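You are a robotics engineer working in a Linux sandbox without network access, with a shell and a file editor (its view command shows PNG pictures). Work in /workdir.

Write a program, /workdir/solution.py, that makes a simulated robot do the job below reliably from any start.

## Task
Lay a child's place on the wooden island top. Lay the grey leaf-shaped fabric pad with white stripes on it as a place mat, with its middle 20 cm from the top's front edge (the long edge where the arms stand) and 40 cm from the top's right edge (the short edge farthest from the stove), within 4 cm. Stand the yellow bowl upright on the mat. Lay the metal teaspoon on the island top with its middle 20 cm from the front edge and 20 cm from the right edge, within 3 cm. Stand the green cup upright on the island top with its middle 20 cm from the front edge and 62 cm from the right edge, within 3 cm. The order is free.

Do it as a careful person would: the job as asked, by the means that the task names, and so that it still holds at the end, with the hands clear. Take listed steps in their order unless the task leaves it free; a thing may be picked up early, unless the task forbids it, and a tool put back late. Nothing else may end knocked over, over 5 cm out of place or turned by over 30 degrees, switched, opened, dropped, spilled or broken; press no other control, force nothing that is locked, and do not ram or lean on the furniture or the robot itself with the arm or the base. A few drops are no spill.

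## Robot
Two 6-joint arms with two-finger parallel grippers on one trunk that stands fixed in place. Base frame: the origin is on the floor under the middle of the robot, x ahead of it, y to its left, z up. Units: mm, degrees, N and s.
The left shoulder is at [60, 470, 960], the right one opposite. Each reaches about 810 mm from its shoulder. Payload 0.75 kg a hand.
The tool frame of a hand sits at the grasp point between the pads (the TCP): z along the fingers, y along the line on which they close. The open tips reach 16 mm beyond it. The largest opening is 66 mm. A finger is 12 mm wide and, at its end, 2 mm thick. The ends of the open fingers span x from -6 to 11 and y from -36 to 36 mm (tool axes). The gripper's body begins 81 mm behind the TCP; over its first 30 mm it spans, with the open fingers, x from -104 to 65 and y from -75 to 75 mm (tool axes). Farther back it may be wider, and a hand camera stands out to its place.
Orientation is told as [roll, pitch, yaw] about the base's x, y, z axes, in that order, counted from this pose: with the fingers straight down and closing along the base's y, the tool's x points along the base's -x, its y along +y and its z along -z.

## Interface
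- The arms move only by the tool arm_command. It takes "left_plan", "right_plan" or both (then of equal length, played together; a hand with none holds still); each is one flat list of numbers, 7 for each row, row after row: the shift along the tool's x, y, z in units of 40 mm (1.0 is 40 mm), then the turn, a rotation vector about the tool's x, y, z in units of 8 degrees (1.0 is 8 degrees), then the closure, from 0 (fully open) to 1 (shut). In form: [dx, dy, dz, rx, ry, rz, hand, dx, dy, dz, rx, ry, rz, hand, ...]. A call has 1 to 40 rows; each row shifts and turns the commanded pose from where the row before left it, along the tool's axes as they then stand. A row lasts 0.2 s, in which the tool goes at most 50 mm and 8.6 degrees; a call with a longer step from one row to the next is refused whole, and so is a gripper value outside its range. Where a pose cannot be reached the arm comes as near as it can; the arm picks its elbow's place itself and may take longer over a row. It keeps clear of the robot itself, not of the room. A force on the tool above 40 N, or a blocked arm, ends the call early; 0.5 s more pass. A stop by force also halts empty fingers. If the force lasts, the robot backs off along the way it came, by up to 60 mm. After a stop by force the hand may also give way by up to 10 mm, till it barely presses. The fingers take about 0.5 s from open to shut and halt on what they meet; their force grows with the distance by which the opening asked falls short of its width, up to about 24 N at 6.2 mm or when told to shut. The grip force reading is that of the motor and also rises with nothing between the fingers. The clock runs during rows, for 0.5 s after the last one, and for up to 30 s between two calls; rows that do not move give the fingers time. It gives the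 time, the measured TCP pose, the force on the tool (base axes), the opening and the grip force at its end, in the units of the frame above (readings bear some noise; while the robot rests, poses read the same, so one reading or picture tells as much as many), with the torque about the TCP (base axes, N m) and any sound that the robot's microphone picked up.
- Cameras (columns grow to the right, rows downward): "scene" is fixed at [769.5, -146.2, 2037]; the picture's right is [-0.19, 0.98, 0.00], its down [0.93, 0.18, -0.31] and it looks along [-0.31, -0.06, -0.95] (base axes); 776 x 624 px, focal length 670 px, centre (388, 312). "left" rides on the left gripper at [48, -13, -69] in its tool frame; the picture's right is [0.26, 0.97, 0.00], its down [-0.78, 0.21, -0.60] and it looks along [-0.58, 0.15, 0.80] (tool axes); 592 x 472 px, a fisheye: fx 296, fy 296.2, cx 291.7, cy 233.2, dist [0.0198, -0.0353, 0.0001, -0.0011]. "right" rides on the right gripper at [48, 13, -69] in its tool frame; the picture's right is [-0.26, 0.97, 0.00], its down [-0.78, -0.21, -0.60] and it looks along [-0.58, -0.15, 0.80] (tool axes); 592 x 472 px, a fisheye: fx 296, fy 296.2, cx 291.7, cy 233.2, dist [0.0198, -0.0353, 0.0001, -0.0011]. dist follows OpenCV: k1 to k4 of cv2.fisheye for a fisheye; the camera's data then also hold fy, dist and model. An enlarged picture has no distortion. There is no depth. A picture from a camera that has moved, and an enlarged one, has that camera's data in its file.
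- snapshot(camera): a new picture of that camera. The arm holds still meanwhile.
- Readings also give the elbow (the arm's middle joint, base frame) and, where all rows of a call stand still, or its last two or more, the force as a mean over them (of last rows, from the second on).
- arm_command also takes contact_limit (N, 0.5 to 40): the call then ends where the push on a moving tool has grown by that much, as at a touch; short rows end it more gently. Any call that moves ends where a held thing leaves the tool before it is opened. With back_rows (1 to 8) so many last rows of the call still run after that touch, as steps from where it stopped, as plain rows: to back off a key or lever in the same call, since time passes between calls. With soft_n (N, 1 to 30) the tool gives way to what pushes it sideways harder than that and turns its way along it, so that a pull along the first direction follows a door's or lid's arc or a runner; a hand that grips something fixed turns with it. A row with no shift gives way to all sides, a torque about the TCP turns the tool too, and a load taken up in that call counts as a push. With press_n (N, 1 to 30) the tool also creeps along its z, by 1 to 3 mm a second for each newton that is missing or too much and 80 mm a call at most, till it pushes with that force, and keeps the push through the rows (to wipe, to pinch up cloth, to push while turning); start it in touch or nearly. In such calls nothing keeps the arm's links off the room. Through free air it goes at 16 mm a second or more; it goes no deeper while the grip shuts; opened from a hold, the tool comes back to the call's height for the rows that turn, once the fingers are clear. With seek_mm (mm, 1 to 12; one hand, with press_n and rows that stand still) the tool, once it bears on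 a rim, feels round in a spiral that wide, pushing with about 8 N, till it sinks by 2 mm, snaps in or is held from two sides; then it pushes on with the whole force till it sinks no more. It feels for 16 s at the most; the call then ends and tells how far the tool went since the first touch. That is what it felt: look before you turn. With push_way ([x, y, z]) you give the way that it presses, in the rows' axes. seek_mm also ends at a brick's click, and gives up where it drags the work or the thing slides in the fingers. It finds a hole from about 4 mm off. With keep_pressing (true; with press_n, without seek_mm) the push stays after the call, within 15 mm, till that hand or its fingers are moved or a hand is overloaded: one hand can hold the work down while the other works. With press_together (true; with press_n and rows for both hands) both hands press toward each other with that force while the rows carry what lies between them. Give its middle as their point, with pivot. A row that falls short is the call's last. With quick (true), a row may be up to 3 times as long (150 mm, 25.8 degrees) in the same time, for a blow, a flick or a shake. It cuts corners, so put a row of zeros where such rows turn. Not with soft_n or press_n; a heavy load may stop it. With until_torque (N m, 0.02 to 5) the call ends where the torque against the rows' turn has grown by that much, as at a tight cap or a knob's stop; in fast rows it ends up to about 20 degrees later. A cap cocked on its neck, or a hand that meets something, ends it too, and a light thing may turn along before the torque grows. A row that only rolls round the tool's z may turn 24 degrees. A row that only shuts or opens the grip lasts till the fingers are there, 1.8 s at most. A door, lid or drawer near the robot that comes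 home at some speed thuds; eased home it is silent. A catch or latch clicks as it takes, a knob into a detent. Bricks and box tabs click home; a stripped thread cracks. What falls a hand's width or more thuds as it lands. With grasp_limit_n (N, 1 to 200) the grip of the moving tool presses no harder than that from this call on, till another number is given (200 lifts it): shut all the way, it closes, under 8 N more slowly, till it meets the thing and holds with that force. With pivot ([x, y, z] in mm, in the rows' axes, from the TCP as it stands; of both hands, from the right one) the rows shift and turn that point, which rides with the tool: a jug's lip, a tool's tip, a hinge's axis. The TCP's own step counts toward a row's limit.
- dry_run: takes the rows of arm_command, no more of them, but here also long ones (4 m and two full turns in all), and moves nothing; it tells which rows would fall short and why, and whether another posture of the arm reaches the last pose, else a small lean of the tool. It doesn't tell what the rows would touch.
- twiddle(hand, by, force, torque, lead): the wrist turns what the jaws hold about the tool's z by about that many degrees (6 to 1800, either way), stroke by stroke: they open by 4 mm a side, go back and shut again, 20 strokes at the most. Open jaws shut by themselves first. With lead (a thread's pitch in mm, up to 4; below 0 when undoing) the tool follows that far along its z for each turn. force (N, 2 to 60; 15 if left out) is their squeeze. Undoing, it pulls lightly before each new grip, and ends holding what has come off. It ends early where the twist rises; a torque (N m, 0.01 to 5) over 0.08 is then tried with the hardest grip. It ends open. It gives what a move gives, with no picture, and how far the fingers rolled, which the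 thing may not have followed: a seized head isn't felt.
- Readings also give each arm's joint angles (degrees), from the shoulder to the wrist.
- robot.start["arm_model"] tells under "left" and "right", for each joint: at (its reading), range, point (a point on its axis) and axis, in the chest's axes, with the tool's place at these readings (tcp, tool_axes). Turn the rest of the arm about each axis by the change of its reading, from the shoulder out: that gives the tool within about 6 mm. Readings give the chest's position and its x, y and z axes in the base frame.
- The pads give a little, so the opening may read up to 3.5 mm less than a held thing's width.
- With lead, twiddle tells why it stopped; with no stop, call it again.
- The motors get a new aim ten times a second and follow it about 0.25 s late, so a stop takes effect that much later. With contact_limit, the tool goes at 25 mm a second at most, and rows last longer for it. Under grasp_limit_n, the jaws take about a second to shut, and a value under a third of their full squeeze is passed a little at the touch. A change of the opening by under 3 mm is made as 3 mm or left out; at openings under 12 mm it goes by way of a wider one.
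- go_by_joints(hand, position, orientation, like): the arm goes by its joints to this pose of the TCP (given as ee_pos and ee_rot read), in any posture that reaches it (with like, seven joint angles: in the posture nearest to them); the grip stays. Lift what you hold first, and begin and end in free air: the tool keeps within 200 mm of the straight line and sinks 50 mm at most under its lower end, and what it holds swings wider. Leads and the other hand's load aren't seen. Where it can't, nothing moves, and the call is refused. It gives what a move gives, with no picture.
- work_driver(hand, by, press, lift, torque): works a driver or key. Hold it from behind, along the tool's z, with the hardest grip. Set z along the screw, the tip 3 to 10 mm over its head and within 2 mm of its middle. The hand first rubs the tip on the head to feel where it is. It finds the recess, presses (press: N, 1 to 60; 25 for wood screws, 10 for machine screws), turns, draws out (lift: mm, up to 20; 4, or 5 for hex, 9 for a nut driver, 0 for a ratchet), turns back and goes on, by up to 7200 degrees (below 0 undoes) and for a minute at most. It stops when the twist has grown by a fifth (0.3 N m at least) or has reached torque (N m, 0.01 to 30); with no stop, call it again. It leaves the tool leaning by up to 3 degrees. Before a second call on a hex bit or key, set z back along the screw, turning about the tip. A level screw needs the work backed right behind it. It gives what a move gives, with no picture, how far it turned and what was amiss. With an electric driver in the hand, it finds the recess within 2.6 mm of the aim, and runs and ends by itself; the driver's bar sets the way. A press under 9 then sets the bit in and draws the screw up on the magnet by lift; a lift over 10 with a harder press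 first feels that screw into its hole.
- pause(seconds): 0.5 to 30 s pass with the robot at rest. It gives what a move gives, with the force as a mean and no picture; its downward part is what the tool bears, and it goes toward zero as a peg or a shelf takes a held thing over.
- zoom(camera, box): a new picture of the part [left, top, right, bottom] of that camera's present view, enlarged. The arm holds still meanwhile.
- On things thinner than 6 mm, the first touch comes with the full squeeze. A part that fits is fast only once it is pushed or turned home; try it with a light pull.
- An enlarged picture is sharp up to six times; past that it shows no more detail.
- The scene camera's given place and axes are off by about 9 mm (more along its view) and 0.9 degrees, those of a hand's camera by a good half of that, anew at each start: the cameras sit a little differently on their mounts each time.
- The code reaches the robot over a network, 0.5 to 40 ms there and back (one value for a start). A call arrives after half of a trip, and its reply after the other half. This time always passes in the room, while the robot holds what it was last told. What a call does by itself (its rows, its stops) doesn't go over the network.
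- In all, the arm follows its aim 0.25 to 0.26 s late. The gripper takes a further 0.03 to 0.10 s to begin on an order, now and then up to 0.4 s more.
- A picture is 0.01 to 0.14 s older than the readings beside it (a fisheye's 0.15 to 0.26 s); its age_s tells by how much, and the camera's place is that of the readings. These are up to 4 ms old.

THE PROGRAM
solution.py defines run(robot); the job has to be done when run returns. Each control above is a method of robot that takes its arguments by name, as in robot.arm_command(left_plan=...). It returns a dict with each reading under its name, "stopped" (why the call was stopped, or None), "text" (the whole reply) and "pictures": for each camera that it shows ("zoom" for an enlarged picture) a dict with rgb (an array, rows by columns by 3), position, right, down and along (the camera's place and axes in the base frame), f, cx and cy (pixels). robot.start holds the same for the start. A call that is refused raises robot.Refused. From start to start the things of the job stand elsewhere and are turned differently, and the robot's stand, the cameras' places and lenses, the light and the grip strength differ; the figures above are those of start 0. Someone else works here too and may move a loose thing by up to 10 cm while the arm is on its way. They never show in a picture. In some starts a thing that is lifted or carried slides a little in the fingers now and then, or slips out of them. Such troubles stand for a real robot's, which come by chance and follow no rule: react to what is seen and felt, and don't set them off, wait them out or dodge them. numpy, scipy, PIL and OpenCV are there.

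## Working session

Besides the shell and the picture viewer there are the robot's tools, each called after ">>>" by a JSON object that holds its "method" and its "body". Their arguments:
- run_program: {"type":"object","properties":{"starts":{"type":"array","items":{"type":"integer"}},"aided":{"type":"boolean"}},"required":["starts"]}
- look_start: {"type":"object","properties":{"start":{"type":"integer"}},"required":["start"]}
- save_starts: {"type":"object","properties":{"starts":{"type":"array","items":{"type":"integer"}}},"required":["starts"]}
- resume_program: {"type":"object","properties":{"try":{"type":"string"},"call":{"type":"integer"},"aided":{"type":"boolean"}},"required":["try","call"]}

Start 0 reads:
time_s: 0.0
left_ee_pos: [287.4, 43.1, 1100.7]
left_ee_rot: [0.8, 0.3, -0.1]
left_force: [-1.1, 1.5, -0.4]
left_wrist_torque: [-0.04, 0.01, -0.01]
left_gripper_width: 65.9
left_finger_force: 0.0
left_joint angles: [62.0, 32.5, 0.0, 34.1, 0.0, 114.3, 61.9]
left_elbow: [159.0, 283.8, 1180.9]
right_ee_pos: [279.0, -763.0, 1090.0]
right_ee_rot: [1.5, 1.1, 0.0]
right_force: [-0.3, 0.3, 0.0]
right_wrist_torque: [0.02, 0.03, -0.05]
right_gripper_width: 65.9
right_finger_force: 0.1
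right_joint angles: [-53.2, 2.8, 0.0, 80.9, 0.0, 98.2, -53.3]
right_elbow: [104.0, -529.0, 1257.0]
chest position: [-0.1, -0.1, 959.8]
chest axes: [[1.0, 0.0, 0.0], [0.0, 1.0, 0.0], [0.0, 0.0, 1.0]]
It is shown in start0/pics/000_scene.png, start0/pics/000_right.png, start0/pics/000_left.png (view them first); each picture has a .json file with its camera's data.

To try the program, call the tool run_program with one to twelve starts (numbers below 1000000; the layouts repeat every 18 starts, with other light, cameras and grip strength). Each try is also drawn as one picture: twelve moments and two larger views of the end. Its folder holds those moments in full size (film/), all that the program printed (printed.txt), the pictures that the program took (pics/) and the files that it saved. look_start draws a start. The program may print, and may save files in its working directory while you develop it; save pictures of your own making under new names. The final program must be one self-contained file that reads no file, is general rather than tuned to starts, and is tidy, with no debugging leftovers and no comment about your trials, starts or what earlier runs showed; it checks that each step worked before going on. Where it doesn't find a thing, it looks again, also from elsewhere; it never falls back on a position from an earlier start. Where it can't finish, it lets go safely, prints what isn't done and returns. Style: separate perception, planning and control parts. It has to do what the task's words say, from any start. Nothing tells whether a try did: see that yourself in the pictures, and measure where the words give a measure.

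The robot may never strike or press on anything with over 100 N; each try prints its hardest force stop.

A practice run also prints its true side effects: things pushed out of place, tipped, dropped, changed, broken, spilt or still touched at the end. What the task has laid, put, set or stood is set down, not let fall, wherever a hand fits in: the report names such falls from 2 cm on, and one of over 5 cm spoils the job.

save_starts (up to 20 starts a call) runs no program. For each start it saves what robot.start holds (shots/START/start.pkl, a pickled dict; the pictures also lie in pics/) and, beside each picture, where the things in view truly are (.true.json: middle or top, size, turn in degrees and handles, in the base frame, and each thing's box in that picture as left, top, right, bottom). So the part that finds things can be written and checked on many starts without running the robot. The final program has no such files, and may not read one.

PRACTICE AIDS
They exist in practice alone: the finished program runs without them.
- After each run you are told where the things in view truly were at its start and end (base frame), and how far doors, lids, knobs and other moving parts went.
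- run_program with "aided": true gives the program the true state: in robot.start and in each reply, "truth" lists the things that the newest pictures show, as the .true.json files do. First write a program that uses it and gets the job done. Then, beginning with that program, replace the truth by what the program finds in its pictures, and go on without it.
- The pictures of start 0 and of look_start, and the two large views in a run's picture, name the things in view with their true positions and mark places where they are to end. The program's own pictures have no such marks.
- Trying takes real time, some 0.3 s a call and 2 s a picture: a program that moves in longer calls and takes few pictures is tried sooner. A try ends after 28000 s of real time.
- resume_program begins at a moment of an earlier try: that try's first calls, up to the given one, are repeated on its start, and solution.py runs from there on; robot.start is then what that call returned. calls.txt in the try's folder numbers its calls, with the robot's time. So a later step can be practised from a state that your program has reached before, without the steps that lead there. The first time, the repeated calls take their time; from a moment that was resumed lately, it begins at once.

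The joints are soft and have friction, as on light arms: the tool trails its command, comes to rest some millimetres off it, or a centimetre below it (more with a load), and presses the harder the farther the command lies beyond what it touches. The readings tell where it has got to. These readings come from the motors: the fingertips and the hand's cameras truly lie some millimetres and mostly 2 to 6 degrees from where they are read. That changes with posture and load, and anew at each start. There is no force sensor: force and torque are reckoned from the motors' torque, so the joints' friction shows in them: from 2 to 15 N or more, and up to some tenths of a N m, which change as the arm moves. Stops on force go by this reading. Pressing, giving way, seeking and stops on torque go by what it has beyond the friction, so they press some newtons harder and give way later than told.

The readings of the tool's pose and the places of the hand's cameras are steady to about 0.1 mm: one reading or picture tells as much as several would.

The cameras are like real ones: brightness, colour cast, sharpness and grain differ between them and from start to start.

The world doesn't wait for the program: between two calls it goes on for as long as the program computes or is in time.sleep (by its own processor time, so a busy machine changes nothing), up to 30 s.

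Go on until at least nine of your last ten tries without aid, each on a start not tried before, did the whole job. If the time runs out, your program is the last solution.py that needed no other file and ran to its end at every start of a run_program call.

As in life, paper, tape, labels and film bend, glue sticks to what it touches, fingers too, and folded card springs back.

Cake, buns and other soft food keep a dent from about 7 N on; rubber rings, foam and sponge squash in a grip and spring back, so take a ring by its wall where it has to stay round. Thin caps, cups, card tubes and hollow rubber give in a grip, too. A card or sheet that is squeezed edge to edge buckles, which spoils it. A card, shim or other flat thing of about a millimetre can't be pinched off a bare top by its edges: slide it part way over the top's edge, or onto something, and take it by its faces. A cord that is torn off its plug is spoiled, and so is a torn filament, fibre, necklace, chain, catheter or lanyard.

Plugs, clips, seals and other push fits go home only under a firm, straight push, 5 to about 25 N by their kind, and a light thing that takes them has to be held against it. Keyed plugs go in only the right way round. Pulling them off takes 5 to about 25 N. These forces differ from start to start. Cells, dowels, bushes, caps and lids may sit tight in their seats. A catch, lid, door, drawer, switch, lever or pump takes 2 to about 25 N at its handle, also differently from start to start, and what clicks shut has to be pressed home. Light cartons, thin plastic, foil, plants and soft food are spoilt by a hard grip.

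```bash
cd /workdir; ls -laR . | head -50; cat start0/pics/*.json; nproc; free -g; python3 -c "import cv2, numpy, scipy; print(cv2.__version__, numpy.__version__, scipy.__version__)"; pip list 2>/dev/null
```

```text
.:
total 16
drwxr-xr-x  4 agent agent 4096 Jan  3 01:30 .
drwxr-xr-x 22 root  root  4096 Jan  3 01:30 ..
drwxr-xr-x  2 agent agent 4096 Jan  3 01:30 pics
drwxr-xr-x  3 agent agent 4096 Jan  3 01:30 start0

./pics:
total 8
drwxr-xr-x 2 agent agent 4096 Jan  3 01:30 .
drwxr-xr-x 4 agent agent 4096 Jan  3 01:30 ..

./start0:
total 12
drwxr-xr-x 3 agent agent 4096 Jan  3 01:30 .
drwxr-xr-x 4 agent agent 4096 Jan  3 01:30 ..
drwxr-xr-x 2 agent agent 4096 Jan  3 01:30 pics

./start0/pics:
total 1508
drwxr-xr-x 2 agent agent   4096 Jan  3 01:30 .
drwxr-xr-x 3 agent agent   4096 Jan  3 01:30 ..
-rw-r--r-- 1 agent agent    271 Jan  1  1970 000_left.json
-rw-r--r-- 1 agent agent 392038 Jan  1  1970 000_left.png
-rw-r--r-- 1 agent agent    274 Jan  1  1970 000_right.json
-rw-r--r-- 1 agent agent 417438 Jan  1  1970 000_right.png
-rw-r--r-- 1 agent agent    194 Jan  1  1970 000_scene.json
-rw-r--r-- 1 agent agent 711872 Jan  1  1970 000_scene.png
{"position": [240.7, 29.8, 1169.5], "right": [-0.2559, 0.9666, 0.0153], "down": [0.779, 0.1968, 0.5955], "along": [0.5725, 0.1643, -0.8033], "f": 296.0, "cx": 291.7, "cy": 233.2, "fy": 296.2, "dist": [0.0198, -0.0353, 0.0001, -0.0011], "model": "fisheye", "age_s": 0.194}{"position": [233.4, -751.9, 1160.7], "right": [0.2551, 0.9667, 0.0227], "down": [0.7873, -0.2212, 0.5755], "along": [0.5613, -0.129, -0.8174], "f": 296.0, "cx": 291.7, "cy": 233.2, "fy": 296.2, "dist": [0.0198, -0.0353, 0.0001, -0.0011], "model": "fisheye", "age_s": 0.179}{"position": [769.5, -146.2, 2037.0], "right": [-0.19, 0.9818, 0.0], "down": [0.932, 0.1803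, -0.3144], "along": [-0.3087, -0.0597, -0.9493], "f": 669.5, "cx": 388.0, "cy": 312.0, "age_s": 0.072}2
               total        used        free      shared  buff/cache   available
Mem:               3           0           3           0           0           3
Swap:              0           0           0
4.12.0 2.3.5 1.16.1
```

View /workdir/start0/pics/000_scene.png

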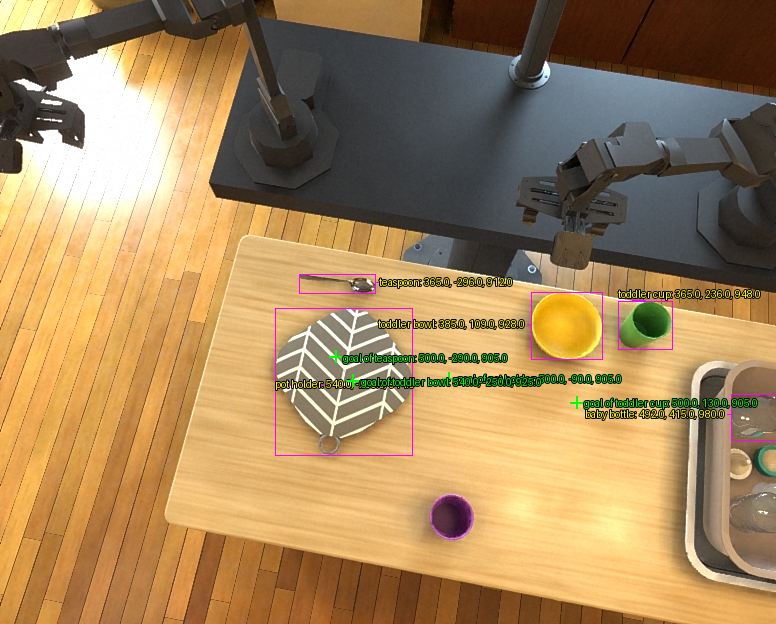

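View /workdir/start0/pics/000_right.png

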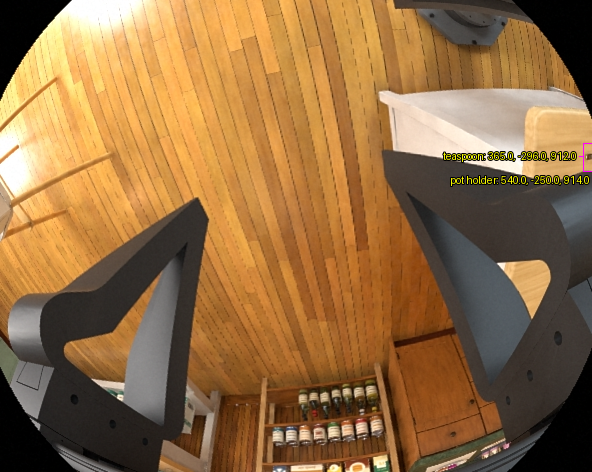

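View /workdir/start0/pics/000_left.png

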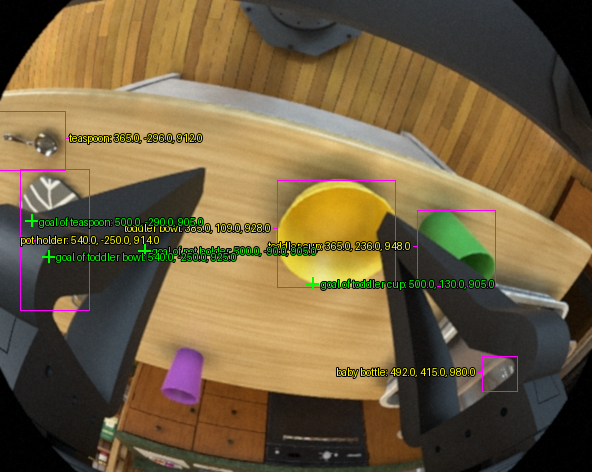

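>>> {"method": "save_starts", "body": {"starts": [0,1,2,3,4,5,6,7,8,9,10,11,12,13,14,15,16,17]}}

```text
shots/0: start.pkl, pics/000_scene.true.json, pics/000_right.true.json, pics/000_left.true.json
shots/1: start.pkl, pics/000_scene.true.json, pics/000_right.true.json, pics/000_left.true.json
shots/2: start.pkl, pics/000_scene.true.json, pics/000_right.true.json, pics/000_left.true.json
shots/3: start.pkl, pics/000_scene.true.json, pics/000_right.true.json, pics/000_left.true.json
shots/4: start.pkl, pics/000_scene.true.json, pics/000_right.true.json, pics/000_left.true.json
shots/5: start.pkl, pics/000_scene.true.json, pics/000_right.true.json, pics/000_left.true.json
shots/6: start.pkl, pics/000_scene.true.json, pics/000_right.true.json, pics/000_left.true.json
shots/7: start.pkl, pics/000_scene.true.json, pics/000_right.true.json, pics/000_left.true.json
shots/8: start.pkl, pics/000_scene.true.json, pics/000_right.true.json, pics/000_left.true.json
shots/9: start.pkl, pics/000_scene.true.json, pics/000_right.true.json, pics/000_left.true.json
shots/10: start.pkl, pics/000_scene.true.json, pics/000_right.true.json, pics/000_left.true.json
shots/11: start.pkl, pics/000_scene.true.json, pics/000_right.true.json, pics/000_left.true.json
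shots/12: start.pkl, pics/000_scene.true.json, pics/000_right.true.json, pics/000_left.true.json
shots/13: start.pkl, pics/000_scene.true.json, pics/000_right.true.json, pics/000_left.true.json
shots/14: start.pkl, pics/000_scene.true.json, pics/000_right.true.json, pics/000_left.true.json
shots/15: start.pkl, pics/000_scene.true.json, pics/000_right.true.json, pics/000_left.true.json
shots/16: start.pkl, pics/000_scene.true.json, pics/000_right.true.json, pics/000_left.true.json
shots/17: start.pkl, pics/000_scene.true.json, pics/000_right.true.json, pics/000_left.true.json
```

```bash
cd /workdir; ls shots/0 shots/0/pics; cat shots/0/pics/000_scene.true.json; echo; python3 -c "
import pickle, numpy as np
d=pickle.load(open('shots/0/start.pkl','rb'))
def show(d,ind=0):
    for k,v in d.items():
        if isinstance(v,dict):
            print(' '*ind+k+':'); show(v,ind+2)
        elif isinstance(v,np.ndarray) and v.size>20: print(' '*ind+k,v.shape,v.dtype)
        else: print(' '*ind+k,repr(v))
show(d)
"
```

```text
shots/0:
pics
start.pkl

shots/0/pics:
000_left.json
000_left.png
000_left.true.json
000_right.json
000_right.png
000_right.true.json
000_scene.json
000_scene.png
000_scene.true.json
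{"time_s": 0.0, "things": [{"name": "pot holder", "centre": [540.0, -250.0, 914.0], "size": [232.0, 18.0, 255.0], "yaw": 90.0, "tilt": 89, "foot_top_z": [897.0, 932.0], "box": [275, 308, 412, 455]}, {"name": "island top", "top": [560.0, -90.0, 905.0], "size": [720.0, 440.0], "yaw": 90.0}, {"name": "toddler bowl", "centre": [385.0, 109.0, 928.0], "size": [120.0, 114.0, 46.0], "yaw": 81.0, "tilt": 0, "foot_top_z": [905.0, 951.0], "box": [531, 292, 602, 359]}, {"name": "teaspoon", "centre": [365.0, -296.0, 912.0], "size": [140.0, 29.0, 14.0], "yaw": 90.0, "tilt": 0, "foot_top_z": [905.0, 919.0], "handles": [[365.0, -315.0, 912.0]], "box": [299, 274, 375, 293]}, {"name": "toddler cup", "centre": [365.0, 236.0, 948.0], "size": [66.0, 63.0, 85.0], "yaw": -44.0, "tilt": 0, "foot_top_z": [905.0, 990.0], "box": [618, 301, 672, 349]}, {"name": "baby bottle", "centre": [492.0, 415.0, 980.0], "size": [58.0, 56.0, 135.0], "yaw": -30.0, "tilt": 0, "foot_top_z": [913.0, 1048.0], "box": [731, 394, 776, 440]}]}
stopped None
text 'time_s: 0.0\nleft_ee_pos: [287.4, 43.1, 1100.7]\nleft_ee_rot: [0.8, 0.3, -0.1]\nleft_force: [-1.1, 1.5, -0.4]\nleft_wrist_torque: [-0.04, 0.01, -0.01]\nleft_gripper_width: 65.9\nleft_finger_force: 0.0\nleft_joint angles: [62.0, 32.5, 0.0, 34.1, 0.0, 114.3, 61.9]\nleft_elbow: [159.0, 283.8, 1180.9]\nright_ee_pos: [279.0, -763.0, 1090.0]\nright_ee_rot: [1.5, 1.1, 0.0]\nright_force: [-0.3, 0.3, 0.0]\nright_wrist_torque: [0.02, 0.03, -0.05]\nright_gripper_width: 65.9\nright_finger_force: 0.1\nright_joint angles: [-53.2, 2.8, 0.0, 80.9, 0.0, 98.2, -53.3]\nright_elbow: [104.0, -529.0, 1257.0]\nchest position: [-0.1, -0.1, 959.8]\nchest axes: [[1.0, 0.0, 0.0], [0.0, 1.0, 0.0], [0.0, 0.0, 1.0]]'
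time_s 0.0
left_ee_pos [287.4, 43.1, 1100.7]
left_ee_rot [0.8, 0.3, -0.1]
left_force [-1.1, 1.5, -0.4]
left_wrist_torque [-0.04, 0.01, -0.01]
left_gripper_width 65.9
left_finger_force 0.0
left_joint angles [62.0, 32.5, 0.0, 34.1, 0.0, 114.3, 61.9]
left_elbow [159.0, 283.8, 1180.9]
right_ee_pos [279.0, -763.0, 1090.0]
right_ee_rot [1.5, 1.1, 0.0]
right_force [-0.3, 0.3, 0.0]
right_wrist_torque [0.02, 0.03, -0.05]
right_gripper_width 65.9
right_finger_force 0.1
right_joint angles [-53.2, 2.8, 0.0, 80.9, 0.0, 98.2, -53.3]
right_elbow [104.0, -529.0, 1257.0]
chest position [-0.1, -0.1, 959.8]
chest axes [[1.0, 0.0, 0.0], [0.0, 1.0, 0.0], [0.0, 0.0, 1.0]]
pictures:
  scene:
    position array([ 769.5, -146.2, 2037. ])
    right array([-0.19  ,  0.9818,  0.    ])
    down array([ 0.932 ,  0.1803, -0.3144])
    along array([-0.3087, -0.0597, -0.9493])
    f 669.5
    cx 388.0
    cy 312.0
    age_s 0.072
    rgb (624, 776, 3) uint8
  right:
    position array([ 233.4, -751.9, 1160.7])
    right array([0.2551, 0.9667, 0.0227])
    down array([ 0.7873, -0.2212,  0.5755])
    along array([ 0.5613, -0.129 , -0.8174])
    f 296.0
    cx 291.7
    cy 233.2
    fy 296.2
    dist array([ 0.0198, -0.0353,  0.0001, -0.0011])
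    model 'fisheye'
    age_s 0.179
    rgb (472, 592, 3) uint8
  left:
    position array([ 240.7,   29.8, 1169.5])
    right array([-0.2559,  0.9666,  0.0153])
    down array([0.779 , 0.1968, 0.5955])
    along array([ 0.5725,  0.1643, -0.8033])
    f 296.0
    cx 291.7
    cy 233.2
    fy 296.2
    dist array([ 0.0198, -0.0353,  0.0001, -0.0011])
    model 'fisheye'
    age_s 0.194
    rgb (472, 592, 3) uint8
arm_model:
  left:
    at [61.96, 32.46, 0.0, 34.12, -0.03, 114.26, 61.85]
    range [[-175.0, 175.0], [-104.0, 70.0], [0.0, 0.0], [2.0, 178.0], [-175.0, 175.0], [-105.0, 126.0], [-175.0, 175.0]]
    point [[60.0, 470.0, -48.0], [60.0, 470.0, 0.0], [60.0, 470.0, 0.0], [159.3, 283.5, 221.2], [245.6, 121.5, 300.6], [288.7, 40.5, 340.4], [288.0, 41.9, 235.6]]
    axis [[0.0, 0.0, -1.0], [0.8826, 0.4701, 0.0], [0.0, 0.0, 0.0], [0.8826, 0.4701, 0.0], [-0.4314, 0.81, -0.3974], [0.8825, 0.4702, 0.0004], [0.0066, -0.0132, 0.9999]]
    slides [False, False, False, False, False, False, False]
    tcp [287.5, 43.2, 140.7]
    tool_axes [[-1.0, 0.0009, 0.0058], [0.001, 0.9999, 0.0132], [-0.0058, 0.0132, -0.9999]]
  right:
    at [-53.23, 2.81, 0.0, 80.92, -0.01, 98.21, -53.3]
    range [[-175.0, 175.0], [-104.0, 70.0], [0.0, 0.0], [2.0, 178.0], [-175.0, 175.0], [-105.0, 126.0], [-175.0, 175.0]]
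    point [[60.0, -470.0, -48.1], [60.0, -470.0, 0.0], [60.0, -470.0, 0.0], [104.4, -529.4, 296.7], [223.4, -688.7, 318.6], [282.9, -768.3, 329.5], [280.8, -765.5, 224.8]]
    axis [[0.0, 0.0, 1.0], [0.801, 0.5986, 0.0], [0.0, 0.0, 0.0], [0.801, 0.5986, 0.0], [0.595, -0.7962, 0.1093], [0.8011, 0.5986, -0.0002], [-0.0204, 0.027, -0.9994]]
    slides [False, False, False, False, False, False, False]
    tcp [278.9, -762.9, 129.9]
    tool_axes [[-0.9998, -0.0006, 0.0196], [-0.0001, 0.9996, 0.027], [-0.0196, 0.027, -0.9994]]
```

```bash
cd /workdir; mkdir -p tmp; python3 -c "
import cv2, numpy as np
for k in range(3):
    ims=[cv2.imread(f'shots/{i}/pics/000_scene.png') for i in range(k*6,k*6+6)]
    for j,im in enumerate(ims): cv2.putText(im,str(k*6+j),(10,40),0,1.2,(0,0,255),3)
    ims=[cv2.resize(im,(660,530),interpolation=cv2.INTER_AREA) for im in ims]
    cv2.imwrite(f'tmp/m{k}.png',np.vstack([np.hstack(ims[:3]),np.hstack(ims[3:])]))
"
```

```text
(no output)
```

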